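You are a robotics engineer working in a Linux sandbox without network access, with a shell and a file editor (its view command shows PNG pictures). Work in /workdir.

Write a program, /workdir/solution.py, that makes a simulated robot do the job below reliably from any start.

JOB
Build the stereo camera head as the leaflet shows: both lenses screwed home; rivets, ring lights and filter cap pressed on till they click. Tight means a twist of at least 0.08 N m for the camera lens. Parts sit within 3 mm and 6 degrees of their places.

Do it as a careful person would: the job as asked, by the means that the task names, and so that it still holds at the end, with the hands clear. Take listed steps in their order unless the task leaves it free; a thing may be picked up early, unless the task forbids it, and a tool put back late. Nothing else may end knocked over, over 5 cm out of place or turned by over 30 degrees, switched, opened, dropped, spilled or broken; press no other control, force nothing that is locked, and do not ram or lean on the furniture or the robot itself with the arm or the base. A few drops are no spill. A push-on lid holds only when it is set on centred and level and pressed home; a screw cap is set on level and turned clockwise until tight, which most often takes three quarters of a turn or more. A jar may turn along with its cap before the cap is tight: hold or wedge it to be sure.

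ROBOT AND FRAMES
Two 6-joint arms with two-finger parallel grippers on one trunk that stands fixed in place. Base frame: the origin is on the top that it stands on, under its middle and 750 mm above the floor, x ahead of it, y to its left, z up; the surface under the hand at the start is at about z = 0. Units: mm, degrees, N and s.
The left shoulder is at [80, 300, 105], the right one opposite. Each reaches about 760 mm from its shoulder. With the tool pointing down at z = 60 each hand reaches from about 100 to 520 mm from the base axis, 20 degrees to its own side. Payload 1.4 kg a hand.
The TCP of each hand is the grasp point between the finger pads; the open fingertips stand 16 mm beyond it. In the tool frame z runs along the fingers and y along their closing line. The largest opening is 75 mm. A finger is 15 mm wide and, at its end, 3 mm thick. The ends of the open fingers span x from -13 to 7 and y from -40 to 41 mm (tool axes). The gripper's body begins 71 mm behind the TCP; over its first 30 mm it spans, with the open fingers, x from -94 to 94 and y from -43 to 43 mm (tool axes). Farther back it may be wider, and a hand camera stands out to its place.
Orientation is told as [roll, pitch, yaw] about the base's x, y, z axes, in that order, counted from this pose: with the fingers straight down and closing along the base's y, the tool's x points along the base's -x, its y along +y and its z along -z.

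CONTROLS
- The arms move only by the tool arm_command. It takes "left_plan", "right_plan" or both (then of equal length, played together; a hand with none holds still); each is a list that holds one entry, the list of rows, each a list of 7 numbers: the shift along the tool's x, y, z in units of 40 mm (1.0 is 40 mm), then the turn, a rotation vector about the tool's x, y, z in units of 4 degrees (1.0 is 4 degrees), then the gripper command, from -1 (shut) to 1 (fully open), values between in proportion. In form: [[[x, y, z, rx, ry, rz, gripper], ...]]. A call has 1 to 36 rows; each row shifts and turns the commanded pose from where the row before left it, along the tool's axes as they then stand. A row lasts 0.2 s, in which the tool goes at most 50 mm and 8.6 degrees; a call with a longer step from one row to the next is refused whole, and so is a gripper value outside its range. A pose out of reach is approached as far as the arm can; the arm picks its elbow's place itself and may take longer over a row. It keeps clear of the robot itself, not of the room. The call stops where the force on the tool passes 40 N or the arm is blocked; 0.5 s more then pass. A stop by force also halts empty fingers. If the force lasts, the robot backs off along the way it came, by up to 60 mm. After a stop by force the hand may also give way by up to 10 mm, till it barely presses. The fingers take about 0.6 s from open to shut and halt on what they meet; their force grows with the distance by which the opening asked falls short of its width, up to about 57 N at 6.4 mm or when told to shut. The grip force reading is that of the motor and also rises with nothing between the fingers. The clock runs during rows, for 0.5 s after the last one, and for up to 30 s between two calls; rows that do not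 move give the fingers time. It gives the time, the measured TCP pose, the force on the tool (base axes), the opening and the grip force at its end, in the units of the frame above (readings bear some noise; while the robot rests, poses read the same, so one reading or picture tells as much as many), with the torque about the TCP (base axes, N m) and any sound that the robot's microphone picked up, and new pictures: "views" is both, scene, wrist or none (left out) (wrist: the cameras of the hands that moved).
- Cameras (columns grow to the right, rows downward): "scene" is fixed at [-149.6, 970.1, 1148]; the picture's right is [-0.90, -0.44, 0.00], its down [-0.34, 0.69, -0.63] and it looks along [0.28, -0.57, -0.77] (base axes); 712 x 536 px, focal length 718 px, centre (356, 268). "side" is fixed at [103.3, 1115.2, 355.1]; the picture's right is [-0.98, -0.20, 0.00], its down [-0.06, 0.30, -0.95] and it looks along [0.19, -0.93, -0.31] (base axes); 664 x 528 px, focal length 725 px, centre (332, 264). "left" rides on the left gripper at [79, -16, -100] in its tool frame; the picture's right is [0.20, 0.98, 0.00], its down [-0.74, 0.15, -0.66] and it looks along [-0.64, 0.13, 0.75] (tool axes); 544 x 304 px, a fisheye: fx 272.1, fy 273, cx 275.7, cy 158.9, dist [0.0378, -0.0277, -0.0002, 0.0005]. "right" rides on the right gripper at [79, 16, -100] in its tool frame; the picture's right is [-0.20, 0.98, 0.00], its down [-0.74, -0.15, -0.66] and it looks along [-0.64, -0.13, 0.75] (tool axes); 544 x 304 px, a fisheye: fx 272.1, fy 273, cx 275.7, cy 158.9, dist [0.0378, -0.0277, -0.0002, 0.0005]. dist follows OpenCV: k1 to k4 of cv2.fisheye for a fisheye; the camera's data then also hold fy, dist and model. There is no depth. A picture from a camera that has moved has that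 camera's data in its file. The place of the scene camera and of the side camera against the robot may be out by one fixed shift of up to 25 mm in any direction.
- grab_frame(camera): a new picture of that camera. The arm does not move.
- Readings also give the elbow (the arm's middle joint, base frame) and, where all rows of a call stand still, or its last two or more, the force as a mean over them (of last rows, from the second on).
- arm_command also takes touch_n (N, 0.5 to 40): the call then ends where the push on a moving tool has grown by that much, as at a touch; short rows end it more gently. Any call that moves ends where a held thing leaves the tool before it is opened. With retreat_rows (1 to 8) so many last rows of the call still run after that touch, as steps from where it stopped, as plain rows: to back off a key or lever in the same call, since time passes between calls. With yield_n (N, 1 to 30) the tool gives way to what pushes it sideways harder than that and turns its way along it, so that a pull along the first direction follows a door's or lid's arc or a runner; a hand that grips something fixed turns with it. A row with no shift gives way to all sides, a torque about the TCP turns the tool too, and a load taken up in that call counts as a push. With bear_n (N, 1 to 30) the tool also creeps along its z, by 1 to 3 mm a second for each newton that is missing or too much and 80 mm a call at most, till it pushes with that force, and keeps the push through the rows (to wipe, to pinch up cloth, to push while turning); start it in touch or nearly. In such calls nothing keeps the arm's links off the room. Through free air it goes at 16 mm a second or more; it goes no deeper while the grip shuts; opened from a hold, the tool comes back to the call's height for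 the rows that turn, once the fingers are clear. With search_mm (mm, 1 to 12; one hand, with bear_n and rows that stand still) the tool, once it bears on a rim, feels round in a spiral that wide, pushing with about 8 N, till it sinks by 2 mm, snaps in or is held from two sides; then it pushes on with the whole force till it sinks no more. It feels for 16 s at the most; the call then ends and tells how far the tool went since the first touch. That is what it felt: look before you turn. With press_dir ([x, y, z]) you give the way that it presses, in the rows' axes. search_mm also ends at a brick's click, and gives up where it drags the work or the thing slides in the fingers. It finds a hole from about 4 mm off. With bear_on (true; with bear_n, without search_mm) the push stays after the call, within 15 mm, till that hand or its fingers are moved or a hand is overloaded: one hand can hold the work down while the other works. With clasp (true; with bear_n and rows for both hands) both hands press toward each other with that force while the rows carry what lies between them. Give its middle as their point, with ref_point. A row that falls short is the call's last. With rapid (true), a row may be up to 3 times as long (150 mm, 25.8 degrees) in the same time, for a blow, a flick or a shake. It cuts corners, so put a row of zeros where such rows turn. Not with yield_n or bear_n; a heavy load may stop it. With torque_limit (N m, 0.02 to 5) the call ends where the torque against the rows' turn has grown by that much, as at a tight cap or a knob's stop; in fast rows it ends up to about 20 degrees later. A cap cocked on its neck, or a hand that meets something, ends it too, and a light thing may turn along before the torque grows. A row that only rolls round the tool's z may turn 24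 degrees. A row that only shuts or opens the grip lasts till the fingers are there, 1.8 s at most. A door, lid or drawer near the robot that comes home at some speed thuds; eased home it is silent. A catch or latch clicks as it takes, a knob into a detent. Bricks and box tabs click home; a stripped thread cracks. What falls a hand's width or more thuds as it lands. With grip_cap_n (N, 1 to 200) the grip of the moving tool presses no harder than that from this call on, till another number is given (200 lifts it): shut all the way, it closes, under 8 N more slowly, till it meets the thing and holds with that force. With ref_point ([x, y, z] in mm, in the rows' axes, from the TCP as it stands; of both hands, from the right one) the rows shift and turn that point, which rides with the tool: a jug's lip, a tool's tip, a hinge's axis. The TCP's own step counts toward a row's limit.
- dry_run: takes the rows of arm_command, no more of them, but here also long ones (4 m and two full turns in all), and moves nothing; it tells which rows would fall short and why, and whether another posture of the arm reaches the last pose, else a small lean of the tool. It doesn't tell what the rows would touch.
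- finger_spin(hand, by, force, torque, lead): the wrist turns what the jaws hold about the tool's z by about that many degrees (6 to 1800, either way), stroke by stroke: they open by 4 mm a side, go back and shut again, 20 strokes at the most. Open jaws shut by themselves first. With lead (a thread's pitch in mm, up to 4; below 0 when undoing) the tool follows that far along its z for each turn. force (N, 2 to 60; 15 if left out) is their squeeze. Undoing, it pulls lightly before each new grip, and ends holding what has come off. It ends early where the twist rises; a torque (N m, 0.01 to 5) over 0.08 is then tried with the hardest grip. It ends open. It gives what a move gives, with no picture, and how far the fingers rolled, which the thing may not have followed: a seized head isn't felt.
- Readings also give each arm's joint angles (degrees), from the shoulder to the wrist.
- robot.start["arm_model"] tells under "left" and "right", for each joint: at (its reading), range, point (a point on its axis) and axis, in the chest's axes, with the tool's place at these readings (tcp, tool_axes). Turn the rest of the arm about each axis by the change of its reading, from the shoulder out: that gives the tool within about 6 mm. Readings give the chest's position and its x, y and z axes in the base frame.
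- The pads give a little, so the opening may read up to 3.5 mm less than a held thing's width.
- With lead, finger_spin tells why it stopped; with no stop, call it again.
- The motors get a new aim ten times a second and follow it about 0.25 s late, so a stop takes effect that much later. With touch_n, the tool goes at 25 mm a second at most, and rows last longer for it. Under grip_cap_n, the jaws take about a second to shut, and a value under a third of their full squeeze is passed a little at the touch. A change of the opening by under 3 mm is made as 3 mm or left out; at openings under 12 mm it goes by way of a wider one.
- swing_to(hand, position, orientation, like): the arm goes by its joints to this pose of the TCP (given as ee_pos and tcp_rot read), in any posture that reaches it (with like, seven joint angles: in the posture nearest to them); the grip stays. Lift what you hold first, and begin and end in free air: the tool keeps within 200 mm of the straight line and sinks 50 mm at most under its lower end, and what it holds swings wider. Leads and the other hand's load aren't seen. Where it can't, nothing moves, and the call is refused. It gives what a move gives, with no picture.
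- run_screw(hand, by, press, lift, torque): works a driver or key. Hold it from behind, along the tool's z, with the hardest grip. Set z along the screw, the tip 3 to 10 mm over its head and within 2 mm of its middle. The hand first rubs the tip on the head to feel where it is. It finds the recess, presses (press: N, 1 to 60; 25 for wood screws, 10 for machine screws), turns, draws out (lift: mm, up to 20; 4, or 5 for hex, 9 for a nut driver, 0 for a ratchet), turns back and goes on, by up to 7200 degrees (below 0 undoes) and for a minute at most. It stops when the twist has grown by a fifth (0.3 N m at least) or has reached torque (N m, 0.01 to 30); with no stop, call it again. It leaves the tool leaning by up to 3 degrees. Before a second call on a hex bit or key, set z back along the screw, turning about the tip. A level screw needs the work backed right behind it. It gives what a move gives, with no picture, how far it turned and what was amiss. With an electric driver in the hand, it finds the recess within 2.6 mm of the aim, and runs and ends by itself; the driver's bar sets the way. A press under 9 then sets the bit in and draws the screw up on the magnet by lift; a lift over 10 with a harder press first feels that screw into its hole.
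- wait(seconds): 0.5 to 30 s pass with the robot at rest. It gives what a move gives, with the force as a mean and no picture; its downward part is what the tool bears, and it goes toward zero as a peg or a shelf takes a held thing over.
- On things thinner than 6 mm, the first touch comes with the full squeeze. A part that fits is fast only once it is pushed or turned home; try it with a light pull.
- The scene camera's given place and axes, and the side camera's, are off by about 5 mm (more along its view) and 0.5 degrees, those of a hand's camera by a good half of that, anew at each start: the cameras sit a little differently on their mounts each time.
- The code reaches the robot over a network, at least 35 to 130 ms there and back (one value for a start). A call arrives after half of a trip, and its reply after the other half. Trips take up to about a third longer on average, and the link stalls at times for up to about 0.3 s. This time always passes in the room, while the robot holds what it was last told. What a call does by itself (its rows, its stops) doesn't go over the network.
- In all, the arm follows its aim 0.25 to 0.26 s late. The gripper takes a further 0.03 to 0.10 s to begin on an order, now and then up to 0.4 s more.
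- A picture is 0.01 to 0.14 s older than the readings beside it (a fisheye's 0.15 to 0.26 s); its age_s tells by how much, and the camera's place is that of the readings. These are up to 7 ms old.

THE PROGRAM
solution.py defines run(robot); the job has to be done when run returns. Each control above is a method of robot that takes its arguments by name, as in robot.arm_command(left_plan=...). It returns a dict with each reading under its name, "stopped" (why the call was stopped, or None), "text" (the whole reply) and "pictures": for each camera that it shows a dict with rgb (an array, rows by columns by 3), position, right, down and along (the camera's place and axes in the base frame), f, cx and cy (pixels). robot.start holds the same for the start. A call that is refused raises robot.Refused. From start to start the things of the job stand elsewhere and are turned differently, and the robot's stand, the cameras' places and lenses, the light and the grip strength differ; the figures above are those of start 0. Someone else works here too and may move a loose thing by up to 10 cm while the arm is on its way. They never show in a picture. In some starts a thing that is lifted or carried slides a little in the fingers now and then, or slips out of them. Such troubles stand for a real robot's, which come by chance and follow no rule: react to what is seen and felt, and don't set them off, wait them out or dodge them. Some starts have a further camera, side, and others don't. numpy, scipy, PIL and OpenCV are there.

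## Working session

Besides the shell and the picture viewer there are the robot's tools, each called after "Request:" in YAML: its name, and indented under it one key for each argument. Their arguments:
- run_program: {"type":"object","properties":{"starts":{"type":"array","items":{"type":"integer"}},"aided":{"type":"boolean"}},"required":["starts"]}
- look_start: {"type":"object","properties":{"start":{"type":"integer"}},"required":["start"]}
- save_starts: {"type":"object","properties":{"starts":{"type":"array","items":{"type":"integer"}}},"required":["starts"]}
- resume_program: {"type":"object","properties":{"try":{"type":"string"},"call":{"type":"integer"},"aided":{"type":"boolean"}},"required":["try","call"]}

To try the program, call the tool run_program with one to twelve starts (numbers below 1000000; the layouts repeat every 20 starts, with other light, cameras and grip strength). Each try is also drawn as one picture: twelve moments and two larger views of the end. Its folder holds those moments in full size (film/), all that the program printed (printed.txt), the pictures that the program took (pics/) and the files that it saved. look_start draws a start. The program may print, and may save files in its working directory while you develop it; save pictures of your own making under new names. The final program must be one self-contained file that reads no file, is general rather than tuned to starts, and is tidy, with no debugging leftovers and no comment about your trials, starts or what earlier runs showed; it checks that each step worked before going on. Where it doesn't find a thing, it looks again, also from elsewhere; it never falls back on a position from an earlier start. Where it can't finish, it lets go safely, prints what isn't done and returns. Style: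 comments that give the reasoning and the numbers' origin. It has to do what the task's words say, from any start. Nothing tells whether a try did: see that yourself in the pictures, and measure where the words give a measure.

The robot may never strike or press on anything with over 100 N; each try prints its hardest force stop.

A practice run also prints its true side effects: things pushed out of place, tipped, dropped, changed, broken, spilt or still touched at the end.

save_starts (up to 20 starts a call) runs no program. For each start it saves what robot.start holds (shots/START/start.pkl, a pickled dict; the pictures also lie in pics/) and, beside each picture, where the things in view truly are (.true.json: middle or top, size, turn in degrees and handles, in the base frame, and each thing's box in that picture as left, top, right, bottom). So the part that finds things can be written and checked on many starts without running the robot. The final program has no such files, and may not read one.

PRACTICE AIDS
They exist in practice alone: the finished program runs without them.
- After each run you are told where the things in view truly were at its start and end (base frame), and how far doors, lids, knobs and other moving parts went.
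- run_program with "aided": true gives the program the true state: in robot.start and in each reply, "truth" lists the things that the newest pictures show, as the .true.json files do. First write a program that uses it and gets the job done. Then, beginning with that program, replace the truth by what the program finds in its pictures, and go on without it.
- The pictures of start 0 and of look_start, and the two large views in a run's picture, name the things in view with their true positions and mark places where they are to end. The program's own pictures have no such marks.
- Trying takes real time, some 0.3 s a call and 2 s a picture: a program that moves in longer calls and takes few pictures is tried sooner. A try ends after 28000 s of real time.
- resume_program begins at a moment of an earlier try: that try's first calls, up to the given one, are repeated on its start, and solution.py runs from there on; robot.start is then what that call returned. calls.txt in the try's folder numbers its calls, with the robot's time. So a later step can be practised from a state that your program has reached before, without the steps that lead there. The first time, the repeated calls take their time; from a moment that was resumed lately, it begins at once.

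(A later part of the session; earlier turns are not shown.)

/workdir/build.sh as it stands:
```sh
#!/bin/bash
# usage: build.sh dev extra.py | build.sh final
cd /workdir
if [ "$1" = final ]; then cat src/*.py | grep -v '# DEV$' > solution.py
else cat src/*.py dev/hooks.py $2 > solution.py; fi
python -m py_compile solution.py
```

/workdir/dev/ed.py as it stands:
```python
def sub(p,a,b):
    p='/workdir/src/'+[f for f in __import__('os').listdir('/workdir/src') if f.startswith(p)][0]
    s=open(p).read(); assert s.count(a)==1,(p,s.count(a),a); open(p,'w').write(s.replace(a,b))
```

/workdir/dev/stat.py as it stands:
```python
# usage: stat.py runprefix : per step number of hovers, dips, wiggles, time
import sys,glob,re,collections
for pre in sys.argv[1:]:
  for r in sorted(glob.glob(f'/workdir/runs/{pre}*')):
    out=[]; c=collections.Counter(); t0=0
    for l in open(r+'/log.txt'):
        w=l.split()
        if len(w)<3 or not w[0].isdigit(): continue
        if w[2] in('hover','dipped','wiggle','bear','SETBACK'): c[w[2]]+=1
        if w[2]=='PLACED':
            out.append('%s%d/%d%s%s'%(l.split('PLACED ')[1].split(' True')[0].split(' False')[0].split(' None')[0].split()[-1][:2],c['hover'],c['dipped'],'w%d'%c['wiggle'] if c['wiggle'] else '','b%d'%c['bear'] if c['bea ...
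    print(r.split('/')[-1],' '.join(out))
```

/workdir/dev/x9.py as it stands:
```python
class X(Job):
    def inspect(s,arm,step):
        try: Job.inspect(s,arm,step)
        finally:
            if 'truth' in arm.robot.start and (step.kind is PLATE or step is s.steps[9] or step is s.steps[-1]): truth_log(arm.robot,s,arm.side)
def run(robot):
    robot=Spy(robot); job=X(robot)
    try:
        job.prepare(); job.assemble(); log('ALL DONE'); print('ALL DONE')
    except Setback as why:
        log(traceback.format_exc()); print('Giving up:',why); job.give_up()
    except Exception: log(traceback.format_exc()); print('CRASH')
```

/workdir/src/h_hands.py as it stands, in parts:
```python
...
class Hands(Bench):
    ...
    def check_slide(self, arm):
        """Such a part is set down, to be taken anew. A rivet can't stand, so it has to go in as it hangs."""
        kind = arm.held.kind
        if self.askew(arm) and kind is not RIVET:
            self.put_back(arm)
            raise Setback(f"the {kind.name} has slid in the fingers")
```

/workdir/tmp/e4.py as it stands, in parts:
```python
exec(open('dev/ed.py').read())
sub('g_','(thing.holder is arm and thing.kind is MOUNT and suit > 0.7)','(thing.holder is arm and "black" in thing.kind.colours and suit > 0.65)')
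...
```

```bash
cd /workdir && grep -v "      \. " runs/035_start84/log.txt | cut -c1-220 | grep -v "rivet share\|lens share\|at grasp\|ring light\|filter cap" | head -110
```

```text
 319   496 STATE before 6 wall 33.33 cpu 0.36
 319   496 seat cost 32.36 -11.45
 322   499     housing share 0.17 n 267 tint 0.71 0.94 [20.81 -9.19  0.15  0.17  0.29 -3.27]
 322   499 LOST housing [212.46   9.88   0.74]
 322   499 SETBACK the housing isn't where it was
 326   506     housing share 0.75 n 403 tint 0.90 0.92 [ 5.71 -3.33  2.93  0.09  0.4   8.12]
 326   506 FOUND housing [169.16  15.86   0.21] -7.01 0.03
 326   506 seat cost 17.13 93.24
 329   510     housing share 0.74 n 358 tint 0.98 0.93 [ 0.12 -0.09  1.87 -0.23  0.14 -0.1 ]
 337   525 TRUTH [((251.0, -382.0, 15.0), 0), ((261.0, -166.0, 21.0), 0), ((262.0, -266.0, 21.0), 0), ((262.0, -216.0, 21.0), 0)]
 337   525 LOST rivet [ 242.38 -380.95    0.  ]
 337   525 SETBACK test
 341   529 FOUND rivet [ 242.36 -379.24    1.59] -0.06 3.58
 344   532 CONFIRM rivet True
 344   532 grasp rivet 1.59 0 -20.01 2.59 [0]
 353   543 gripped 13.40 49.60
 355   545 in hand [-0.02 -0.09 37.58] 3.61
 355   545 seat cost 2.07 63.06
 358   551     housing share 0.72 n 178 tint 0.95 0.91 [-1.65  1.64  1.31  0.01  0.34  0.33]
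 366   567 TRUTH [((167.0, -471.0, 15.0), 0), ((261.0, -166.0, 21.0), 0), ((262.0, -266.0, 21.0), 0), ((262.0, -216.0, 21.0), 0)]
 366   567 LOST rivet [ 158.55 -472.78    0.  ]
 366   567 SETBACK test
 370   571 FOUND rivet [ 157.35 -470.06   -0.21] 0.00 1.29
 373   575 CONFIRM rivet True
 373   575 grasp rivet 0.07 0 -60.00 1.19 [0]
 382   586 gripped 13.40 49.60
 384   588 in hand [ 0.38 -0.5  37.62] 1.45
 384   588 seat cost 3.02 52.77
 387   595     housing share 0.76 n 152 tint 0.94 0.91 [-0.5   1.49  0.42  0.27  0.31  0.16]
 395   608 TRUTH [((252.0, -381.0, 15.0), 0), ((261.0, -166.0, 21.0), 0), ((262.0, -266.0, 21.0), 0), ((262.0, -216.0, 21.0), 0)]
 395   608 LOST rivet [ 242.72 -380.81    0.  ]
 395   608 SETBACK test
 399   613 FOUND rivet [ 242.7  -378.41   -0.08] -0.02 2.06
 402   616 CONFIRM rivet True
 402   616 grasp rivet 1.51 0 -20.01 1.77 [0]
 411   627 gripped 13.40 49.70
 413   629 in hand [ 0.54 -0.4  38.84] 2.41
 413   629 seat cost 2.11 63.03
 416   635     housing share 0.75 n 172 tint 0.95 0.91 [-0.08 -0.08  0.42  0.02  0.22  0.02]
 424   651 TRUTH [((170.0, -475.0, 15.0), 0), ((261.0, -166.0, 21.0), 0), ((262.0, -266.0, 21.0), 0), ((262.0, -216.0, 21.0), 0)]
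 424   651 LOST rivet [ 160.13 -474.43    0.  ]
 424   651 SETBACK test
 428   655 FOUND rivet [ 160.5  -473.21    0.  ] 0.00 1.61
 431   658 CONFIRM rivet True
 431   658 grasp rivet 0.14 0 -60.01 1.54 [0]
 439   667 gripped 13.40 49.70
 441   669 in hand [-0.09  0.16 37.23] 2.36
 441   669 seat cost 2.82 53.22
 444   676     housing share 0.77 n 158 tint 0.95 0.91 [-0.84  0.98  0.63  0.13  0.38  0.16]
 444   676 STATE over 6 wall 403.44 cpu 10.48
 448   684     housing share 0.74 n 156 tint 0.95 0.91 [ 0.6  -1.05  0.45  0.06  0.34 -0.21]
 448   684 hover 2.54 [-2.24  1.16  1.18 -0.2  -0.24 -0.14]
 452   692     housing share 0.77 n 152 tint 0.95 0.91 [-0.1  -0.02  0.52  0.03  0.42 -0.14]
 452   692 hover 0.42 [-0.04 -0.08  2.17 -0.16  0.02  0.23]
 453   694 dipped [ 0.   -0.33 -1.9  -0.6   0.44  0.13] [-0.28, -0.78, 0.07]
 454   696 sunk 36.50 [ 0.31  0.12  4.07 -0.11  0.09 -0.37] level 33.87 [0.96, 1.48, 0.25]
 455   697 sunk 30.30 [ 0.06 -0.07  1.39 -0.2   0.15 -0.27] level 31.19 [0.3, 0.93, 0.51]
 456   697     housing share 0.74 n 155 tint 0.95 0.92 [ 0.48  0.76  0.5   0.11  0.22 -0.08]
 456   697 seen [-0.27 -0.68  1.23 -0.02 -0.16 -0.29]
 457   700 bear 8 [-0.17 -0.72 -1.12 -0.06  0.13  0.1 ] [-1.5, -1.49, 5.6]
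 458   701 bear 12 [-0.57 -0.45 -2.02 -0.06  0.13  0.2 ] [-0.74, -0.27, 10.52]
 459   703   !! arm_command  heard: snap
 459   703 bear 16 [-0.54 -0.74 -3.48 -0.23  0.24 -0.  ] [-1.5, -0.76, 15.6]
 463   708     housing share 0.77 n 133 tint 0.94 0.92 [-0.96 -0.99 -0.04 -0.17  0.25 -0.02]
 463   708 PLACED rivet True [-0.43 -0.58 -0.2   0.34 -0.22  0.  ] 29.60
```

```bash
cd /workdir && python - <<'E'
exec(open('dev/ed.py').read())
sub('h_','''"""Such a part is set down, to be taken anew. A rivet can't stand, so it has to go in as it hangs."""''','''"""Such a part is set down, to be taken anew. A rivet topples too easily for that: it goes in as it hangs."""''')
E
awk 'length>120 && !/DEV/' src/*.py; ./build.sh dev dev/x9.py
```

```text
(no output)
```

Request:
run_program:
  starts: [100,102,103,104,105,106,107,109,110,113,116,124]

```text
start 100: the program ran to its end; ended at 1165 s after 674 calls; force stops 0; side effects: none; picture: runs/036_start100/film.png
truly, at the start (base frame, mm): camera housing middle [296.0, 160.0, 21.0], turned 28.0 degrees; dot projector middle [246.0, 643.0, 25.0], turned -94.0 degrees; face plate middle [398.0, 579.0, 28.0], turned 74.0 degrees; sensor board middle [306.0, 616.0, 18.0], turned -94.0 degrees; lens mount middle [242.0, 579.0, 17.0], turned -94.0 degrees; sensor board middle [301.0, 526.0, 18.0], turned -94.0 degrees; lens mount middle [238.0, 513.0, 17.0], turned -94.0 degrees; push rivet middle [270.0, -108.0, 21.0], turned -91.0 degrees; push rivet middle [269.0, -158.0, 21.0], turned -91.0 degrees; push rivet middle [269.0, -208.0, 21.0], turned -91.0 degrees; push rivet middle [268.0, -258.0, 21.0], turned -91.0 degrees; camera lens middle [352.0, -124.0, 22.0], turned -91.0 degrees; camera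 lens middle [351.0, -190.0, 22.0], turned -91.0 degrees; ring light middle [418.0, -137.0, 10.0], turned -91.0 degrees; ring light middle [417.0, -233.0, 10.0], turned -91.0 degrees; filter cap middle [350.0, -252.0, 12.0], turned -91.0 degrees
truly, at the end (base frame, mm): camera housing middle [183.0, -32.0, 21.0], turned 58.0 degrees; dot projector middle [183.0, -32.0, 39.0], turned 148.0 degrees; face plate middle [183.0, -32.0, 52.0], turned -122.0 degrees; sensor board middle [157.0, -74.0, 28.0], turned -123.0 degrees; lens mount middle [157.0, -75.0, 42.0], turned -123.0 degrees; sensor board middle [210.0, 10.0, 28.0], turned -121.0 degrees; lens mount middle [210.0, 11.0, 42.0], turned 57.0 degrees; push rivet middle [108.0, -92.0, 44.0], turned -46.0 degrees; push rivet middle [258.0, 28.0, 44.0], turned -77.0 degrees; push rivet middle [163.0, -126.0, 44.0], turned -46.0 degrees; push rivet middle [203.0, 62.0, 44.0], turned -47.0 degrees; camera lens middle [157.0, -75.0, 65.0], turned -108.0 degrees; camera lens middle [210.0, 11.0, 65.0], turned -108.0 degrees; ring light middle [157.0, -75.0, 52.0], turned -108.0 degrees; ring light middle [209.0, 10.0, 52.0], turned -108.0 degrees; filter cap middle [183.0, -32.0, 54.0], turned -19.0 degrees
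ALL DONE

start 102: the program ran to its end; ended at 1300 s after 756 calls; force stops 0; side effects: none; picture: runs/036_start102/film.png
truly, at the start (base frame, mm): camera housing middle [212.0, 142.0, 21.0], turned -136.0 degrees; dot projector middle [245.0, 558.0, 25.0], turned -90.0 degrees; face plate middle [416.0, 570.0, 25.0], turned -92.0 degrees; sensor board middle [307.0, 535.0, 18.0], turned -90.0 degrees; lens mount middle [245.0, 494.0, 17.0], turned -90.0 degrees; sensor board middle [307.0, 445.0, 18.0], turned -90.0 degrees; lens mount middle [245.0, 428.0, 17.0], turned -90.0 degrees; push rivet middle [271.0, -146.0, 21.0], turned -90.0 degrees; push rivet middle [271.0, -196.0, 21.0], turned -90.0 degrees; push rivet middle [270.0, -246.0, 21.0], turned -90.0 degrees; push rivet middle [270.0, -296.0, 21.0], turned -90.0 degrees; camera lens middle [353.0, -161.0, 22.0], turned -90.0 degrees; camera lens middle [352.0, -227.0, 22.0], turned -90.0 degrees; ring light middle [419.0, -173.0, 10.0], turned -90.0 degrees; ring light middle [418.0, -269.0, 10.0], turned -90.0 degrees; filter cap middle [352.0, -289.0, 12.0], turned -90.0 degrees
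truly, at the end (base frame, mm): camera housing middle [207.0, -46.0, 21.0], turned -150.0 degrees; dot projector middle [207.0, -46.0, 39.0], turned 119.0 degrees; face plate middle [207.0, -45.0, 52.0], turned 30.0 degrees; sensor board middle [164.0, -71.0, 28.0], turned -152.0 degrees; lens mount middle [164.0, -71.0, 42.0], turned -151.0 degrees; sensor board middle [251.0, -21.0, 28.0], turned -151.0 degrees; lens mount middle [251.0, -21.0, 42.0], turned -151.0 degrees; push rivet middle [113.0, -63.0, 44.0], turned -42.0 degrees; push rivet middle [302.0, -29.0, 44.0], turned -62.0 degrees; push rivet middle [145.0, -119.0, 44.0], turned -46.0 degrees; push rivet middle [270.0, 27.0, 44.0], turned -63.0 degrees; camera lens middle [164.0, -71.0, 65.0], turned -107.0 degrees; camera lens middle [251.0, -21.0, 65.0], turned -123.0 degrees; ring light middle [164.0, -70.0, 52.0], turned -109.0 degrees; ring light middle [251.0, -20.0, 52.0], turned -32.0 degrees; filter cap middle [207.0, -46.0, 54.0], turned -48.0 degrees
ALL DONE

start 103: the program ran to its end; ended at 1357 s after 799 calls; force stops 0; side effects: none; picture: runs/036_start103/film.png
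truly, at the start (base frame, mm): camera housing middle [222.0, 79.0, 21.0], turned -159.0 degrees; dot projector middle [240.0, 460.0, 25.0], turned -93.0 degrees; face plate middle [380.0, 388.0, 28.0], turned 124.0 degrees; sensor board middle [300.0, 434.0, 18.0], turned -92.0 degrees; lens mount middle [237.0, 396.0, 17.0], turned -93.0 degrees; sensor board middle [296.0, 344.0, 18.0], turned -93.0 degrees; lens mount middle [234.0, 330.0, 17.0], turned -93.0 degrees; push rivet middle [277.0, -273.0, 21.0], turned -95.0 degrees; push rivet middle [273.0, -322.0, 21.0], turned -95.0 degrees; push rivet middle [269.0, -372.0, 21.0], turned -95.0 degrees; push rivet middle [265.0, -422.0, 21.0], turned -95.0 degrees; camera lens middle [358.0, -294.0, 22.0], turned -95.0 degrees; camera lens middle [352.0, -360.0, 22.0], turned -95.0 degrees; ring light middle [422.0, -311.0, 10.0], turned -95.0 degrees; ring light middle [415.0, -407.0, 10.0], turned -95.0 degrees; filter cap middle [347.0, -422.0, 12.0], turned -95.0 degrees
truly, at the end (base frame, mm): camera housing middle [223.0, -44.0, 21.0], turned -159.0 degrees; dot projector middle [223.0, -45.0, 39.0], turned -159.0 degrees; face plate middle [223.0, -44.0, 52.0], turned -159.0 degrees; sensor board middle [176.0, -62.0, 28.0], turned -159.0 degrees; lens mount middle [270.0, -26.0, 42.0], turned -161.0 degrees; sensor board middle [269.0, -26.0, 28.0], turned -161.0 degrees; lens mount middle [177.0, -62.0, 42.0], turned -160.0 degrees; push rivet middle [127.0, -46.0, 44.0], turned -17.0 degrees; push rivet middle [319.0, -42.0, 44.0], turned -47.0 degrees; push rivet middle [150.0, -107.0, 44.0], turned -15.0 degrees; push rivet middle [296.0, 18.0, 44.0], turned 1.0 degrees; camera lens middle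 [177.0, -62.0, 65.0], turned -31.0 degrees; camera lens middle [270.0, -26.0, 65.0], turned -47.0 degrees; ring light middle [177.0, -62.0, 52.0], turned -30.0 degrees; ring light middle [270.0, -26.0, 52.0], turned 30.0 degrees; filter cap middle [223.0, -45.0, 54.0], turned 15.0 degrees
ALL DONE

start 104: the program ran to its end; ended at 1366 s after 786 calls; force stops 0; side effects: none; picture: runs/036_start104/film.png
truly, at the start (base frame, mm): camera housing middle [261.0, 246.0, 21.0], turned 173.0 degrees; dot projector middle [235.0, 589.0, 25.0], turned -87.0 degrees; face plate middle [390.0, 528.0, 28.0], turned -87.0 degrees; sensor board middle [298.0, 569.0, 18.0], turned -87.0 degrees; lens mount middle [238.0, 525.0, 17.0], turned -87.0 degrees; sensor board middle [302.0, 479.0, 18.0], turned -87.0 degrees; lens mount middle [241.0, 460.0, 17.0], turned -87.0 degrees; push rivet middle [261.0, -116.0, 21.0], turned -90.0 degrees; push rivet middle [261.0, -166.0, 21.0], turned -90.0 degrees; push rivet middle [262.0, -216.0, 21.0], turned -90.0 degrees; push rivet middle [262.0, -266.0, 21.0], turned -90.0 degrees; camera lens middle [343.0, -131.0, 22.0], turned -90.0 degrees; camera lens middle [343.0, -197.0, 22.0], turned -90.0 degrees; ring light middle [409.0, -142.0, 10.0], turned -90.0 degrees; ring light middle [410.0, -238.0, 10.0], turned -90.0 degrees; filter cap middle [344.0, -259.0, 12.0], turned -90.0 degrees
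truly, at the end (base frame, mm): camera housing middle [190.0, 14.0, 21.0], turned 173.0 degrees; dot projector middle [189.0, 14.0, 39.0], turned 83.0 degrees; face plate middle [189.0, 14.0, 52.0], turned 173.0 degrees; sensor board middle [239.0, 8.0, 28.0], turned 172.0 degrees; lens mount middle [239.0, 7.0, 42.0], turned 171.0 degrees; sensor board middle [140.0, 20.0, 28.0], turned 173.0 degrees; lens mount middle [140.0, 20.0, 42.0], turned 171.0 degrees; push rivet middle [283.0, 34.0, 44.0], turned -110.0 degrees; push rivet middle [275.0, -30.0, 44.0], turned -81.0 degrees; push rivet middle [104.0, 57.0, 44.0], turned 11.0 degrees; push rivet middle [96.0, -7.0, 44.0], turned -21.0 degrees; camera lens middle [239.0, 7.0, 65.0], turned -84.0 degrees; camera lens middle [140.0, 20.0, 65.0], turned -69.0 degrees; ring light middle [140.0, 21.0, 52.0], turned -98.0 degrees; ring light middle [239.0, 8.0, 52.0], turned -113.0 degrees; filter cap middle [189.0, 14.0, 54.0], turned -22.0 degrees
ALL DONE

start 105: the program ran to its end; ended at 1261 s after 726 calls; force stops 0; side effects: none; picture: runs/036_start105/film.png
truly, at the start (base frame, mm): camera housing middle [299.0, 218.0, 21.0], turned 42.0 degrees; dot projector middle [240.0, 645.0, 25.0], turned -92.0 degrees; face plate middle [375.0, 669.0, 28.0], turned 99.0 degrees; sensor board middle [301.0, 619.0, 18.0], turned -92.0 degrees; lens mount middle [237.0, 581.0, 17.0], turned -92.0 degrees; sensor board middle [297.0, 529.0, 18.0], turned -92.0 degrees; lens mount middle [234.0, 515.0, 17.0], turned -92.0 degrees; push rivet middle [273.0, -73.0, 21.0], turned -93.0 degrees; push rivet middle [270.0, -123.0, 21.0], turned -93.0 degrees; push rivet middle [267.0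, -173.0, 21.0], turned -93.0 degrees; push rivet middle [264.0, -223.0, 21.0], turned -93.0 degrees; camera lens middle [354.0, -93.0, 22.0], turned -93.0 degrees; camera lens middle [350.0, -159.0, 22.0], turned -93.0 degrees; ring light middle [419.0, -109.0, 10.0], turned -93.0 degrees; ring light middle [414.0, -204.0, 10.0], turned -93.0 degrees; filter cap middle [347.0, -221.0, 12.0], turned -93.0 degrees
truly, at the end (base frame, mm): camera housing middle [182.0, -9.0, 21.0], turned 72.0 degrees; dot projector middle [182.0, -9.0, 39.0], turned 72.0 degrees; face plate middle [182.0, -8.0, 52.0], turned -108.0 degrees; sensor board middle [167.0, -57.0, 28.0], turned -108.0 degrees; lens mount middle [167.0, -56.0, 42.0], turned -109.0 degrees; sensor board middle [198.0, 39.0, 28.0], turned -107.0 degrees; lens mount middle [198.0, 39.0, 42.0], turned -110.0 degrees; push rivet middle [124.0, -85.0, 44.0], turned -66.0 degrees; push rivet middle [241.0, 67.0, 44.0], turned -141.0 degrees; push rivet middle [185.0, -105.0, 44.0], turned -81.0 degrees; push rivet middle [180.0, 87.0, 44.0], turned -83.0 degrees; camera lens middle [167.0, -56.0, 65.0], turned -113.0 degrees; camera lens middle [198.0, 39.0, 65.0], turned -113.0 degrees; ring light middle [167.0, -56.0, 52.0], turned -111.0 degrees; ring light middle [198.0, 39.0, 52.0], turned -112.0 degrees; filter cap middle [182.0, -9.0, 54.0], turned -111.0 degrees
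ALL DONE

start 106: the program ran to its end; ended at 1273 s after 734 calls; force stops 0; side effects: none; picture: runs/036_start106/film.png
truly, at the start (base frame, mm): camera housing middle [248.0, 75.0, 21.0], turned 19.0 degrees; dot projector middle [250.0, 544.0, 25.0], turned -94.0 degrees; face plate middle [397.0, 523.0, 26.0], turned 120.0 degrees; sensor board middle [311.0, 517.0, 18.0], turned -94.0 degrees; lens mount middle [246.0, 480.0, 17.0], turned -94.0 degrees; sensor board middle [305.0, 427.0, 18.0], turned -94.0 degrees; lens mount middle [242.0, 414.0, 17.0], turned -94.0 degrees; push rivet middle [271.0, -150.0, 21.0], turned -93.0 degrees; push rivet middle [269.0, -200.0, 21.0], turned -93.0 degrees; push rivet middle [266.0, -250.0, 21.0], turned -93.0 degrees; push rivet middle [263.0, -300.0, 21.0], turned -93.0 degrees; camera lens middle [352.0, -170.0, 22.0], turned -93.0 degrees; camera lens middle [349.0, -236.0, 22.0], turned -93.0 degrees; ring light middle [418.0, -185.0, 10.0], turned -93.0 degrees; ring light middle [413.0, -281.0, 10.0], turned -93.0 degrees; filter cap middle [346.0, -297.0, 12.0], turned -93.0 degrees
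truly, at the end (base frame, mm): camera housing middle [213.0, -52.0, 21.0], turned 20.0 degrees; dot projector middle [212.0, -52.0, 39.0], turned 109.0 degrees; face plate middle [212.0, -51.0, 52.0], turned 20.0 degrees; sensor board middle [165.0, -68.0, 28.0], turned -162.0 degrees; lens mount middle [165.0, -68.0, 42.0], turned -160.0 degrees; sensor board middle [260.0, -35.0, 28.0], turned -161.0 degrees; lens mount middle [260.0, -35.0, 42.0], turned -161.0 degrees; push rivet middle [117.0, -51.0, 44.0], turned -56.0 degrees; push rivet middle [309.0, -52.0, 44.0], turned -73.0 degrees; push rivet middle [138.0, -113.0, 44.0], turned -42.0 degrees; push rivet middle [287.0, 9.0, 44.0], turned 17.0 degrees; camera lens middle [165.0, -68.0, 65.0], turned -102.0 degrees; camera lens middle [260.0, -35.0, 65.0], turned -117.0 degrees; ring light middle [165.0, -68.0, 52.0], turned -102.0 degrees; ring light middle [259.0, -34.0, 52.0], turned -42.0 degrees; filter cap middle [212.0, -52.0, 54.0], turned -58.0 degrees
ALL DONE

start 107: the program ran to its end; ended at 1273 s after 728 calls; force stops 0; side effects: none; picture: runs/036_start107/film.png
truly, at the start (base frame, mm): camera housing middle [223.0, 98.0, 21.0], turned 91.0 degrees; dot projector middle [234.0, 572.0, 25.0], turned -90.0 degrees; face plate middle [310.0, 406.0, 24.0], turned 89.0 degrees; sensor board middle [296.0, 549.0, 18.0], turned -90.0 degrees; lens mount middle [234.0, 508.0, 17.0], turned -90.0 degrees; sensor board middle [295.0, 459.0, 19.0], turned -90.0 degrees; lens mount middle [233.0, 442.0, 17.0], turned -90.0 degrees; push rivet middle [265.0, -155.0, 21.0], turned -90.0 degrees; push rivet middle [265.0, -205.0, 21.0], turned -90.0 degrees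; push rivet middle [265.0, -255.0, 21.0], turned -90.0 degrees; push rivet middle [265.0, -305.0, 21.0], turned -90.0 degrees; camera lens middle [347.0, -170.0, 22.0], turned -90.0 degrees; camera lens middle [347.0, -236.0, 22.0], turned -90.0 degrees; ring light middle [413.0, -182.0, 10.0], turned -90.0 degrees; ring light middle [413.0, -278.0, 10.0], turned -90.0 degrees; filter cap middle [347.0, -298.0, 12.0], turned -90.0 degrees
truly, at the end (base frame, mm): camera housing middle [176.0, -24.0, 21.0], turned 76.0 degrees; dot projector middle [176.0, -24.0, 39.0], turned 75.0 degrees; face plate middle [176.0, -24.0, 52.0], turned -104.0 degrees; sensor board middle [189.0, 25.0, 28.0], turned -104.0 degrees; lens mount middle [189.0, 25.0, 42.0], turned -106.0 degrees; sensor board middle [163.0, -73.0, 28.0], turned -104.0 degrees; lens mount middle [164.0, -72.0, 42.0], turned -107.0 degrees; push rivet middle [167.0, 72.0, 44.0], turned -56.0 degrees; push rivet middle [185.0, -120.0, 44.0], turned -57.0 degrees; push rivet middle [230.0, 55.0, 44.0], turned -74.0 degrees; push rivet middle [122.0, -104.0, 44.0], turned -15.0 degrees; camera lens middle [189.0, 25.0, 65.0], turned -75.0 degrees; camera lens middle [164.0, -72.0, 65.0], turned -31.0 degrees; ring light middle [189.0, 25.0, 52.0], turned -104.0 degrees; ring light middle [164.0, -72.0, 52.0], turned -29.0 degrees; filter cap middle [176.0, -24.0, 54.0], turned -15.0 degrees
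ALL DONE

start 109: the program ran to its end; ended at 1266 s after 718 calls; force stops 0; side effects: none; picture: runs/036_start109/film.png
truly, at the start (base frame, mm): camera housing middle [244.0, 55.0, 21.0], turned -117.0 degrees; dot projector middle [233.0, 433.0, 25.0], turned -86.0 degrees; face plate middle [396.0, 405.0, 28.0], turned 97.0 degrees; sensor board middle [297.0, 415.0, 18.0], turned -86.0 degrees; lens mount middle [238.0, 370.0, 17.0], turned -86.0 degrees; sensor board middle [304.0, 325.0, 18.0], turned -86.0 degrees; lens mount middle [243.0, 304.0, 17.0], turned -86.0 degrees; push rivet middle [265.0, -255.0, 21.0], turned -90.0 degrees; push rivet middle [265.0, -305.0, 21.0], turned -90.0 degrees; push rivet middle [265.0, -355.0, 21.0], turned -90.0 degrees; push rivet middle [265.0, -405.0, 21.0], turned -90.0 degrees; camera lens middle [347.0, -270.0, 22.0], turned -90.0 degrees; camera lens middle [347.0, -336.0, 22.0], turned -90.0 degrees; ring light middle [413.0, -282.0, 10.0], turned -90.0 degrees; ring light middle [413.0, -378.0, 10.0], turned -90.0 degrees; filter cap middle [347.0, -398.0, 12.0], turned -90.0 degrees
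truly, at the end (base frame, mm): camera housing middle [165.0, -23.0, 21.0], turned -102.0 degrees; dot projector middle [165.0, -22.0, 39.0], turned 168.0 degrees; face plate middle [165.0, -22.0, 52.0], turned -102.0 degrees; sensor board middle [175.0, 27.0, 28.0], turned -100.0 degrees; lens mount middle [175.0, 26.0, 42.0], turned -104.0 degrees; sensor board middle [154.0, -71.0, 28.0], turned -102.0 degrees; lens mount middle [154.0, -71.0, 42.0], turned -104.0 degrees; push rivet middle [152.0, 73.0, 44.0], turned -25.0 degrees; push rivet middle [178.0, -118.0, 44.0], turned -27.0 degrees; push rivet middle [215.0, 59.0, 44.0], turned -14.0 degrees; push rivet middle [114.0, -104.0, 44.0], turned 2.0 degrees; camera lens middle [175.0, 26.0, 65.0], turned -15.0 degrees; camera lens middle [154.0, -71.0, 65.0], turned -29.0 degrees; ring light middle [175.0, 27.0, 52.0], turned -12.0 degrees; ring light middle [154.0, -71.0, 52.0], turned 63.0 degrees; filter cap middle [165.0, -22.0, 54.0], turned 63.0 degrees
ALL DONE

start 110: the program ran to its end; ended at 1328 s after 772 calls; force stops 0; side effects: none; picture: runs/036_start110/film.png
truly, at the start (base frame, mm): camera housing middle [267.0, 105.0, 21.0], turned -31.0 degrees; dot projector middle [235.0, 503.0, 25.0], turned -83.0 degrees; face plate middle [395.0, 454.0, 28.0], turned -83.0 degrees; sensor board middle [300.0, 488.0, 18.0], turned -83.0 degrees; lens mount middle [243.0, 440.0, 17.0], turned -83.0 degrees; sensor board middle [311.0, 399.0, 18.0], turned -83.0 degrees; lens mount middle [251.0, 374.0, 17.0], turned -83.0 degrees; push rivet middle [260.0, -182.0, 21.0], turned -90.0 degrees; push rivet middle [260.0, -232.0, 21.0], turned -90.0 degrees; push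 rivet middle [260.0, -282.0, 21.0], turned -90.0 degrees; push rivet middle [260.0, -332.0, 21.0], turned -90.0 degrees; camera lens middle [342.0, -197.0, 22.0], turned -90.0 degrees; camera lens middle [342.0, -263.0, 22.0], turned -90.0 degrees; ring light middle [408.0, -209.0, 10.0], turned -90.0 degrees; ring light middle [408.0, -305.0, 10.0], turned -90.0 degrees; filter cap middle [342.0, -325.0, 12.0], turned -90.0 degrees
truly, at the end (base frame, mm): camera housing middle [210.0, -49.0, 21.0], turned 28.0 degrees; dot projector middle [210.0, -49.0, 39.0], turned 118.0 degrees; face plate middle [210.0, -49.0, 52.0], turned 28.0 degrees; sensor board middle [165.0, -72.0, 28.0], turned -154.0 degrees; lens mount middle [165.0, -72.0, 42.0], turned -154.0 degrees; sensor board middle [255.0, -26.0, 28.0], turned -152.0 degrees; lens mount middle [254.0, -26.0, 42.0], turned -153.0 degrees; push rivet middle [275.0, 22.0, 44.0], turned -120.0 degrees; push rivet middle [115.0, -62.0, 44.0], turned -28.0 degrees; push rivet middle [305.0, -36.0, 44.0], turned -46.0 degrees; push rivet middle [145.0, -120.0, 44.0], turned -18.0 degrees; camera lens middle [165.0, -72.0, 65.0], turned -108.0 degrees; camera lens middle [254.0, -26.0, 65.0], turned -31.0 degrees; ring light middle [165.0, -72.0, 52.0], turned -106.0 degrees; ring light middle [254.0, -26.0, 52.0], turned -31.0 degrees; filter cap middle [210.0, -49.0, 54.0], turned -31.0 degrees
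ALL DONE

start 113: the program ran to its end; ended at 1360 s after 791 calls; force stops 0; side effects: none; picture: runs/036_start113/film.png
truly, at the start (base frame, mm): camera housing middle [306.0, 136.0, 21.0], turned 133.0 degrees; dot projector middle [244.0, 588.0, 25.0], turned -89.0 degrees; face plate middle [397.0, 522.0, 28.0], turned -89.0 degrees; sensor board middle [306.0, 566.0, 18.0], turned -89.0 degrees; lens mount middle [245.0, 524.0, 17.0], turned -89.0 degrees; sensor board middle [308.0, 476.0, 18.0], turned -89.0 degrees; lens mount middle [246.0, 458.0, 17.0], turned -89.0 degrees; push rivet middle [266.0, -169.0, 21.0], turned -91.0 degrees; push rivet middle [265.0, -219.0, 21.0], turned -91.0 degrees; push rivet middle [264.0, -269.0, 21.0], turned -91.0 degrees; push rivet middle [264.0, -319.0, 21.0], turned -91.0 degrees; camera lens middle [348.0, -186.0, 22.0], turned -91.0 degrees; camera lens middle [347.0, -252.0, 22.0], turned -91.0 degrees; ring light middle [413.0, -198.0, 10.0], turned -91.0 degrees; ring light middle [412.0, -294.0, 10.0], turned -91.0 degrees; filter cap middle [346.0, -314.0, 12.0], turned -91.0 degrees
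truly, at the end (base frame, mm): camera housing middle [179.0, -24.0, 21.0], turned 103.0 degrees; dot projector middle [179.0, -25.0, 39.0], turned 103.0 degrees; face plate middle [179.0, -24.0, 52.0], turned 103.0 degrees; sensor board middle [190.0, -73.0, 28.0], turned -79.0 degrees; lens mount middle [167.0, 24.0, 42.0], turned -77.0 degrees; sensor board middle [168.0, 24.0, 28.0], turned -76.0 degrees; lens mount middle [190.0, -73.0, 42.0], turned -79.0 degrees; push rivet middle [167.0, -120.0, 44.0], turned -62.0 degrees; push rivet middle [190.0, 71.0, 44.0], turned -3.0 degrees; push rivet middle [230.0, -105.0, 44.0], turned -48.0 degrees; push rivet middle [127.0, 57.0, 44.0], turned -3.0 degrees; camera lens middle [190.0, -73.0, 65.0], turned -95.0 degrees; camera lens middle [167.0, 24.0, 65.0], turned -18.0 degrees; ring light middle [190.0, -73.0, 52.0], turned -108.0 degrees; ring light middle [167.0, 24.0, 52.0], turned -18.0 degrees; filter cap middle [179.0, -25.0, 54.0], turned -3.0 degrees
ALL DONE

start 116: the program ran to its end; ended at 1294 s after 719 calls; force stops 0; side effects: none; picture: runs/036_start116/film.png
truly, at the start (base frame, mm): camera housing middle [324.0, 115.0, 21.0], turned 142.0 degrees; dot projector middle [237.0, 519.0, 25.0], turned -90.0 degrees; face plate middle [369.0, 523.0, 27.0], turned -135.0 degrees; sensor board middle [299.0, 497.0, 18.0], turned -90.0 degrees; lens mount middle [237.0, 455.0, 17.0], turned -90.0 degrees; sensor board middle [299.0, 407.0, 18.0], turned -90.0 degrees; lens mount middle [237.0, 389.0, 17.0], turned -90.0 degrees; push rivet middle [276.0, -204.0, 21.0], turned -93.0 degrees; push rivet middle [273.0, -254.0, 21.0], turned -93.0 degrees; push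 rivet middle [271.0, -304.0, 21.0], turned -93.0 degrees; push rivet middle [268.0, -354.0, 21.0], turned -93.0 degrees; camera lens middle [357.0, -224.0, 22.0], turned -93.0 degrees; camera lens middle [354.0, -290.0, 22.0], turned -93.0 degrees; ring light middle [423.0, -240.0, 10.0], turned -93.0 degrees; ring light middle [417.0, -336.0, 10.0], turned -93.0 degrees; filter cap middle [350.0, -352.0, 12.0], turned -93.0 degrees
truly, at the end (base frame, mm): camera housing middle [236.0, -55.0, 21.0], turned -158.0 degrees; dot projector middle [236.0, -56.0, 39.0], turned 112.0 degrees; face plate middle [236.0, -55.0, 52.0], turned -158.0 degrees; lens mount middle [190.0, -73.0, 42.0], turned -160.0 degrees; sensor board middle [189.0, -73.0, 28.0], turned -159.0 degrees; lens mount middle [283.0, -37.0, 42.0], turned -158.0 degrees; push rivet middle [332.0, -51.0, 44.0], turned -70.0 degrees; push rivet middle [140.0, -58.0, 44.0], turned -41.0 degrees; push rivet middle [308.0, 9.0, 44.0], turned -58.0 degrees; push rivet middle [164.0, -119.0, 44.0], turned -14.0 degrees; camera lens middle [283.0, -37.0, 65.0], turned -114.0 degrees; camera lens middle [190.0, -73.0, 65.0], turned -28.0 degrees; ring light middle [282.0, -36.0, 52.0], turned -116.0 degrees; ring light middle [189.0, -73.0, 52.0], turned 50.0 degrees; filter cap middle [236.0, -56.0, 54.0], turned -56.0 degrees; sensor tray middle [327.0, 452.0, 9.0], turned -90.0 degrees
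ALL DONE

start 124: the program ran to its end; ended at 1187 s after 664 calls; force stops 0; side effects: none; picture: runs/036_start124/film.png
truly, at the start (base frame, mm): camera housing middle [261.0, 246.0, 21.0], turned 173.0 degrees; dot projector middle [235.0, 589.0, 25.0], turned -87.0 degrees; face plate middle [390.0, 528.0, 28.0], turned -87.0 degrees; sensor board middle [298.0, 569.0, 18.0], turned -87.0 degrees; lens mount middle [238.0, 525.0, 17.0], turned -87.0 degrees; sensor board middle [302.0, 479.0, 18.0], turned -87.0 degrees; lens mount middle [241.0, 460.0, 17.0], turned -87.0 degrees; push rivet middle [261.0, -116.0, 21.0], turned -90.0 degrees; push rivet middle [261.0, -166.0, 21.0], turned -90.0 degrees; push rivet middle [262.0, -216.0, 21.0], turned -90.0 degrees; push rivet middle [262.0, -266.0, 21.0], turned -90.0 degrees; camera lens middle [343.0, -131.0, 22.0], turned -90.0 degrees; camera lens middle [343.0, -197.0, 22.0], turned -90.0 degrees; ring light middle [409.0, -142.0, 10.0], turned -90.0 degrees; ring light middle [410.0, -238.0, 10.0], turned -90.0 degrees; filter cap middle [344.0, -259.0, 12.0], turned -90.0 degrees
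truly, at the end (base frame, mm): camera housing middle [192.0, 15.0, 21.0], turned 173.0 degrees; dot projector middle [193.0, 15.0, 39.0], turned 83.0 degrees; face plate middle [192.0, 14.0, 52.0], turned 173.0 degrees; sensor board middle [142.0, 21.0, 28.0], turned 173.0 degrees; lens mount middle [142.0, 21.0, 42.0], turned 171.0 degrees; sensor board middle [242.0, 8.0, 28.0], turned 172.0 degrees; lens mount middle [242.0, 8.0, 42.0], turned 171.0 degrees; push rivet middle [98.0, -6.0, 44.0], turned -41.0 degrees; push rivet middle [278.0, -29.0, 44.0], turned -87.0 degrees; push rivet middle [107.0, 58.0, 44.0], turned -26.0 degrees; push rivet middle [286.0, 35.0, 44.0], turned 3.0 degrees; camera lens middle [242.0, 8.0, 65.0], turned -118.0 degrees; camera lens middle [142.0, 21.0, 65.0], turned -13.0 degrees; ring light middle [242.0, 8.0, 52.0], turned -116.0 degrees; ring light middle [142.0, 20.0, 52.0], turned -102.0 degrees; filter cap middle [193.0, 15.0, 54.0], turned -26.0 degrees
ALL DONE
```

```bash
cd /workdir && rm -rf src_036 && cp -r src src_036 && ./build.sh final && cp solution.py tmp/final_036.py && python dev/stat.py 036 | cut -c1-220; grep -H "SETBACK\|afar\|LOST\|TURNED" runs/036_start*/log.txt | sed 's/runs\/036_//; s/\/log.txt//' | cut -c1-150; grep -h "TRUTH" runs/036_start116/log.txt | head -3; grep -h "PLACED sensor" runs/036_start116/log.txt
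```

```text
036_start100 bo4/3 bo2/1 mo2/1 mo2/1 pr3/1 pl1/1 ri2/3b3 ri2/1b3 ri3/1b2 ri3/1b3 le2/1 le2/1 ca3/1b4 li2/1b3 li1/1b4
036_start102 bo3/1 bo2/1 mo2/1 mo3/1 pr3/1 pl2/2w8 ri2/2b3 ri2/2b3 ri10/8b3 ri3/1b3 le2/1 le1/1 ca2/1b6 ca0/0b2 li3/1b3 li1/1b4
036_start103 bo3/1 bo2/2 mo2/1 mo2/2 pr3/1 pl2/2w12 ri6/14b3 ri2/2b3 ri7/8b2 ri3/1b3 le2/1 le2/1 ca1/1b2 li1/1w1b4 li4/5b4
036_start104 bo2/1 bo2/1 mo2/1 mo1/1 pr1/1 pl7/6w31 ri3/2b3 ri5/4b3 ri4/3b3 ri5/2b2 le2/1 le3/1 ca2/1b2 li2/1b4 li2/1b4
036_start105 bo2/1 bo2/1 mo2/1 mo1/2 pr2/1 pl2/4w22 ri3/2b3 ri3/1b2 ri7/6b3 ri2/1b3 le3/1 le2/1 ca2/1b2 li1/1b4 li1/2b4
036_start106 bo2/2 bo3/1 mo1/1 mo3/1 pr2/1 pl2/2w2 ri1/2b2 ri1/2b3 ri2/1b2 ri2/1b3 le3/1 le2/1 ca3/1b4 li1/1b4 li2/1w2b4
036_start107 bo3/1 bo1/1 mo2/1 mo1/1 pr2/2 pl3/2w11 ri3/1b3 ri2/3b3 ri3/1b2 ri3/1b3 le2/1 le2/1 ca3/1b3 li2/1b5 li2/1b4
036_start109 bo2/1 bo3/2 mo2/1 mo2/1 pr3/3 pl3/1 ri4/3b3 ri2/1b3 ri4/5b3 ri3/1b2 le2/1 le3/1 ca3/1b2 li2/1b4 li1/2b4
036_start110 bo2/2 bo1/1 mo2/1 mo2/1 pr2/1 pl3/1 ri3/4b3 ri3/1b3 ri3/1b3 ri2/1b3 le2/1 le3/1 ca2/1b6 ca0/0b2 li2/1b4 li3/3b5
036_start113 bo2/1 bo2/1 mo3/1 mo3/2 pr2/1 pl2/2w10 ri5/51b3 ri3/1b3 ri2/1b3 ri2/1b3 le2/1 le2/1 ca1/1b3 li2/1b4 li1/1b4
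036_start116 bo1/1 bo2/1 mo3/2 mo3/2 pr4/3 pl3/1 ri2/2b3 ri6/5b3 ri3/1b3 ri2/1b4 le2/1 le3/1 ca2/1b4 li1/1b4 li2/1b5
036_start124 bo1/1 bo1/1 mo2/1 mo1/1 pr2/3 pl1/1 ri2/4b3 ri4/3b3 ri3/1b3 ri2/1b3 le2/1 le2/1 ca3/1b2 li3/3b4 li2/1b4
start100: 181   283 SETBACK the fingers don't get round the lens mount
start102:  23    32     TURNED 0.59 0.82 [-0.06 -0.31  0.3   0.31 -0.41 78.61]
start102:  52    76     afar 0.60 0.60 466 [ 5.28  5.96 -3.32  1.73  0.25 -4.38]
start102: 670  1159 SETBACK the filter cap doesn't sit right
start103:  52    79     afar 0.58 0.58 564 [-12.59  18.43  -2.99   4.1    2.07  -0.53]
start103: 217   334 LOST lens mount [354.15 423.99  -0.2 ]
start103: 217   334 SETBACK the lens mount isn't where it was
start104: 197   305 LOST lens mount [266.1  459.55   4.23]
start104: 197   305 SETBACK the lens mount isn't where it was
start104: 359   577     afar 0.31 0.63 476 [-40.74   8.73   0.44   0.63   0.69   1.51]
start106:  23    34     TURNED 0.56 0.85 [  0.03  -0.01   0.05   0.12  -0.22 110.47]
start106: 309   497 SETBACK the face plate has slid in the fingers
start107:  52    79     afar 0.57 0.57 557 [ 1.61 16.51 -0.14  3.41  0.08  0.18]
start110:  29    42 LOST sensor board [280.93 492.78  17.73]
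start110:  47    66 LOST housing [252.27 107.33  -0.27]
start110: 104   159 SETBACK the left arm was stopped: stopped in row 6 (left hand): the held thing left the tool; the commanded pose is now the measur
start110: 104   159 LOST housing [215.35 -49.14  40.03]
start110: 262   413 SETBACK the dot projector has slid in the fingers
start110: 268   426 LOST dot projector [159.94 127.5    0.  ]
start110: 687  1190 SETBACK the filter cap doesn't sit right
start113:  23    34     TURNED 0.58 0.81 [-0.06 -0.13  0.01  0.17  0.15 71.66]
start113:  23    34     TURNED 0.57 0.81 [-0.08  0.07 -0.02  0.14  0.11 32.67]
start113:  32    46 LOST sensor board [290.86 580.21  14.16]
start116:  23    35     TURNED 0.68 0.88 [ -0.04   0.02   0.01  -0.22   0.09 160.58]
start116:  26    40     TURNED 0.59 0.79 [ 0.13 -0.02 -0.    0.   -0.23 17.97]
 153   239 PLACED sensor board True [ 0.38 -0.13  0.18 -0.12  0.06  0.33] 26.28
 179   282 PLACED sensor board True [ 0.28  0.11  0.24 -0.1   0.05 -0.01] 26.34
```

```bash
cd /workdir && awk '/STATE over 6/{p=1} /STATE before 7/{p=0} p' runs/036_start113/log.txt | grep -v "      \. \|rivet share" | cut -c1-140 | awk 'NR<=60 || NR>95'; grep "TRUTH" runs/036_start116/log.txt | head; grep -n "PLACED face plate" -B12 runs/036_start113/log.txt | cut -c1-140 | tail -8
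```

```text
 313   505 STATE over 6 wall 900.73 cpu 33.44
 317   514     housing share 0.80 n 257 tint 0.92 0.92 [ 1.62  0.05  0.48  0.33 -0.02 -0.45]
 317   514 hover 2.14 [-2.09  0.24  2.37 -0.09  0.05  0.32]
 319   517     housing share 0.79 n 260 tint 0.92 0.93 [-0.4   0.45  0.56  0.31  0.06 -0.23]
 319   517 hover 0.16 [ 0.1   0.49  2.41  0.09  0.12 -0.04]
 320   519 dipped [ 0.46 -0.21 -1.01 -0.52  0.15 -0.24] [0.0, -0.11, 0.17]
 321   520 dipped [ 0.39  0.24 -3.68 -0.71  0.27 -0.24] [-0.43, 0.45, 2.87]
 322   522 sunk 36.50 [-0.46  0.11 12.66  0.47 -0.01 -0.14] level 42.45 [0.64, 2.2, 4.16]
 324   524 hop 0 [ 0.25  0.18 13.9   0.19  0.11 -0.15] 43.70
 325   526 dipped [-0.11  1.41  2.34 -0.22  0.13 -0.14] [-0.3, -0.19, 2.7]
 326   528 dipped [ 0.09  1.46  1.92 -0.12  0.13 -0.14] [-0.1, 3.03, 9.4]
 328   530 hop 1 [-0.67  0.51 12.93 -0.22  0.04  0.06] 42.72
 329   532 dipped [-0.44  1.13  2.24 -0.32  0.04  0.06] [0.08, 0.53, 4.46]
 330   533 dipped [-0.45  1.13  1.84 -0.32  0.04  0.06] [-0.01, -0.17, 4.86]
 332   536 hop 2 [ 0.51  0.19 12.92 -0.11  0.03 -0.04] 42.73
 333   537 dipped [ 0.57  0.71  1.74 -0.21  0.14 -0.04] [-0.55, 0.0, 4.69]
 334   539 dipped [ 0.66  0.5   1.66 -0.4   0.15 -0.04] [-0.78, -1.53, 3.86]
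 336   541 hop 3 [ 0.31  0.13 12.93 -0.22  0.04 -0.04] 42.74
 337   543 dipped [ 0.05  1.5   2.32 -0.21  0.04  0.06] [-0.05, -0.29, 3.82]
 338   544 dipped [ 0.63  1.14  1.73 -0.31  0.05 -0.04] [-0.32, 0.14, 5.39]
 340   547 hop 4 [-0.8   0.12 12.78  0.17 -0.09  0.06] 42.56
 341   549 dipped [-1.18  1.19  2.14  0.36 -0.21  0.07] [0.35, -0.47, 4.32]
 342   550 dipped [-1.16  0.78  2.2  -0.03 -0.08  0.07] [0.12, -0.88, 3.62]
 344   552 hop 5 [ 0.86 -0.47 12.7  -0.03 -0.08 -0.13] 42.51
 345   554 dipped [ 1.69  0.33  2.19 -0.03 -0.08 -0.23] [-0.4, -0.79, 2.2]
 346   556 dipped [ 1.42  0.53  2.   -0.02  0.02 -0.24] [-0.84, -0.4, 4.63]
 348   558 hop 6 [-0.19 -0.43 12.73 -0.11  0.03  0.06] 42.51
 349   560 dipped [ 0.05  0.66  2.21 -0.11  0.03  0.06] [0.11, -0.77, 3.42]
 350   562 dipped [ 0.34  0.76  2.01 -0.11  0.04  0.06] [-0.17, -0.11, 4.01]
 352   564 hop 7 [ 0.12  0.15 12.78  0.19  0.02  0.06] 42.58
 353   566 dipped [-0.15  0.76  1.89  0.09  0.03  0.16] [-0.09, -0.84, 3.8]
 354   567 dipped [-0.05  1.02  1.77  0.19  0.02  0.16] [0.49, 1.43, 6.46]
 360   577     housing share 0.73 n 258 tint 0.93 0.93 [ 0.59  0.44  0.07  0.15 -0.28  0.23]
 360   577 hover 0.96 [ 0.98  0.34  1.45 -0.02 -0.14 -0.49]
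 364   585     housing share 0.80 n 262 tint 0.93 0.92 [ 0.08  0.65  0.17  0.18 -0.1   0.06]
 364   585 hover 0.48 [ 0.44  0.56  2.09 -0.19 -0.06  0.1 ]
 365   587 dipped [ 0.45  0.29 -0.74 -0.59  0.06 -0.1 ] [-0.27, -0.73, 0.06]
 366   589 dipped [ 0.23 -0.31 -3.26 -1.19  0.09 -0.1 ] [-0.86, -1.48, 0.22]
 367   590 sunk 36.50 [-0.16 -0.31 12.77  0.42  0.09 -0.21] level 42.56 [-0.09, 2.28, 4.52]
 369   593 hop 0 [ 0.23 -0.22 14.27  0.33  0.12  0.09] 44.07
 370   594 dipped [ 0.82  0.81  2.32 -0.16  0.25  0.08] [-0.94, -0.94, 2.17]
 371   596 dipped [ 0.62  1.06  2.01 -0.06  0.24  0.08] [-0.82, 0.16, 5.95]
 373   598 hop 1 [-0.31 -0.71 13.13 -0.27  0.05  0.2 ] 42.92
 374   600 dipped [-0.04  0.61  2.41 -0.28  0.05  0.2 ] [0.22, -0.58, 2.56]
 375   602 dipped [-0.33  0.85  2.32 -0.37  0.06  0.3 ] [-0.12, 0.41, 4.68]
 377   604 hop 2 [ 0.48 -0.2  13.13 -0.28  0.04 -0.1 ] 42.94
 378   606 dipped [ 0.36  0.75  2.24 -0.4   0.04 -0.3 ] [-0.44, -0.32, 4.12]
 379   607 dipped [ 0.66  0.85  2.23 -0.4   0.04 -0.3 ] [-0.69, -0.29, 5.26]
 381   610 hop 3 [ 0.68 -0.   12.93 -0.28  0.05 -0.  ] 42.74
 382   611 dipped [ 1.24  1.2   2.25 -0.68  0.07 -0.  ] [-1.08, -2.07, 1.25]
 383   613 dipped [ 1.37  1.37  1.95 -0.57  0.17 -0.01] [-0.13, 1.7, 7.36]
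 385   615 hop 4 [-0.61  0.46 13.15  0.22 -0.08  0.2 ] 42.94
 386   617 dipped [-0.54  1.68  2.43  0.21 -0.08  0.2 ] [0.53, 0.52, 5.55]
 387   618 dipped [-0.54  1.42  2.35  0.11 -0.08  0.2 ] [-0.08, -0.92, 4.59]
 389   621 hop 5 [ 0.85 -0.54 12.88  0.02 -0.07 -0.  ] 42.69
 390   623 dipped [ 2.13  0.78  2.36  0.12  0.02 -0.11] [-1.08, 0.05, 3.22]
 391   624 dipped [ 1.81  0.96  2.14  0.12 -0.07 -0.  ] [-0.34, -0.79, 3.56]
 393   627 hop 6 [-0.13 -0.45 13.39  0.01 -0.07  0.1 ] 43.17
 394   628 dipped [0.37 1.   2.57 0.02 0.03 0.09] [0.02, 0.04, 3.24]
 395   630 dipped [ 0.23  1.02  2.37 -0.08 -0.06  0.2 ] [0.3, -0.35, 4.29]
 444   701     housing share 0.81 n 239 tint 0.93 0.93 [-0.28 -0.21  1.11  0.23 -0.07  0.05]
 444   701 PLACED rivet True [ 0.34 -0.02  0.09  0.   -0.1   0.  ] 29.89
475- 297   477       . housing share 0.00 n 0 [169.41 -23.88   1.75] 103.21
476- 297   477       . sensor board share 0.42 n 6 [49.77 -0.02 26.25] 0.15
477- 297   477       . sensor board share 0.00 n 0 [-50.38   0.42  26.32] 0.25
478- 297   477       . lens mount share 0.79 n 49 [-51.03  -0.02  28.67] 0.26
479- 297   477       . lens mount share 0.71 n 30 [49.99 -0.25 29.03] 0.76
480- 297   477       . dot projector share 0.60 n 48 [-0.23 -0.45 18.29] -179.14
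481- 297   477     face plate share 0.78 n 169 tint 0.97 0.91 [-0.   -0.39  1.16  0.36 -0.15 -0.03]
482: 297   477 PLACED face plate True [-0.52  0.15  0.46 -0.17 -0.21 -0.02] 42.76
```

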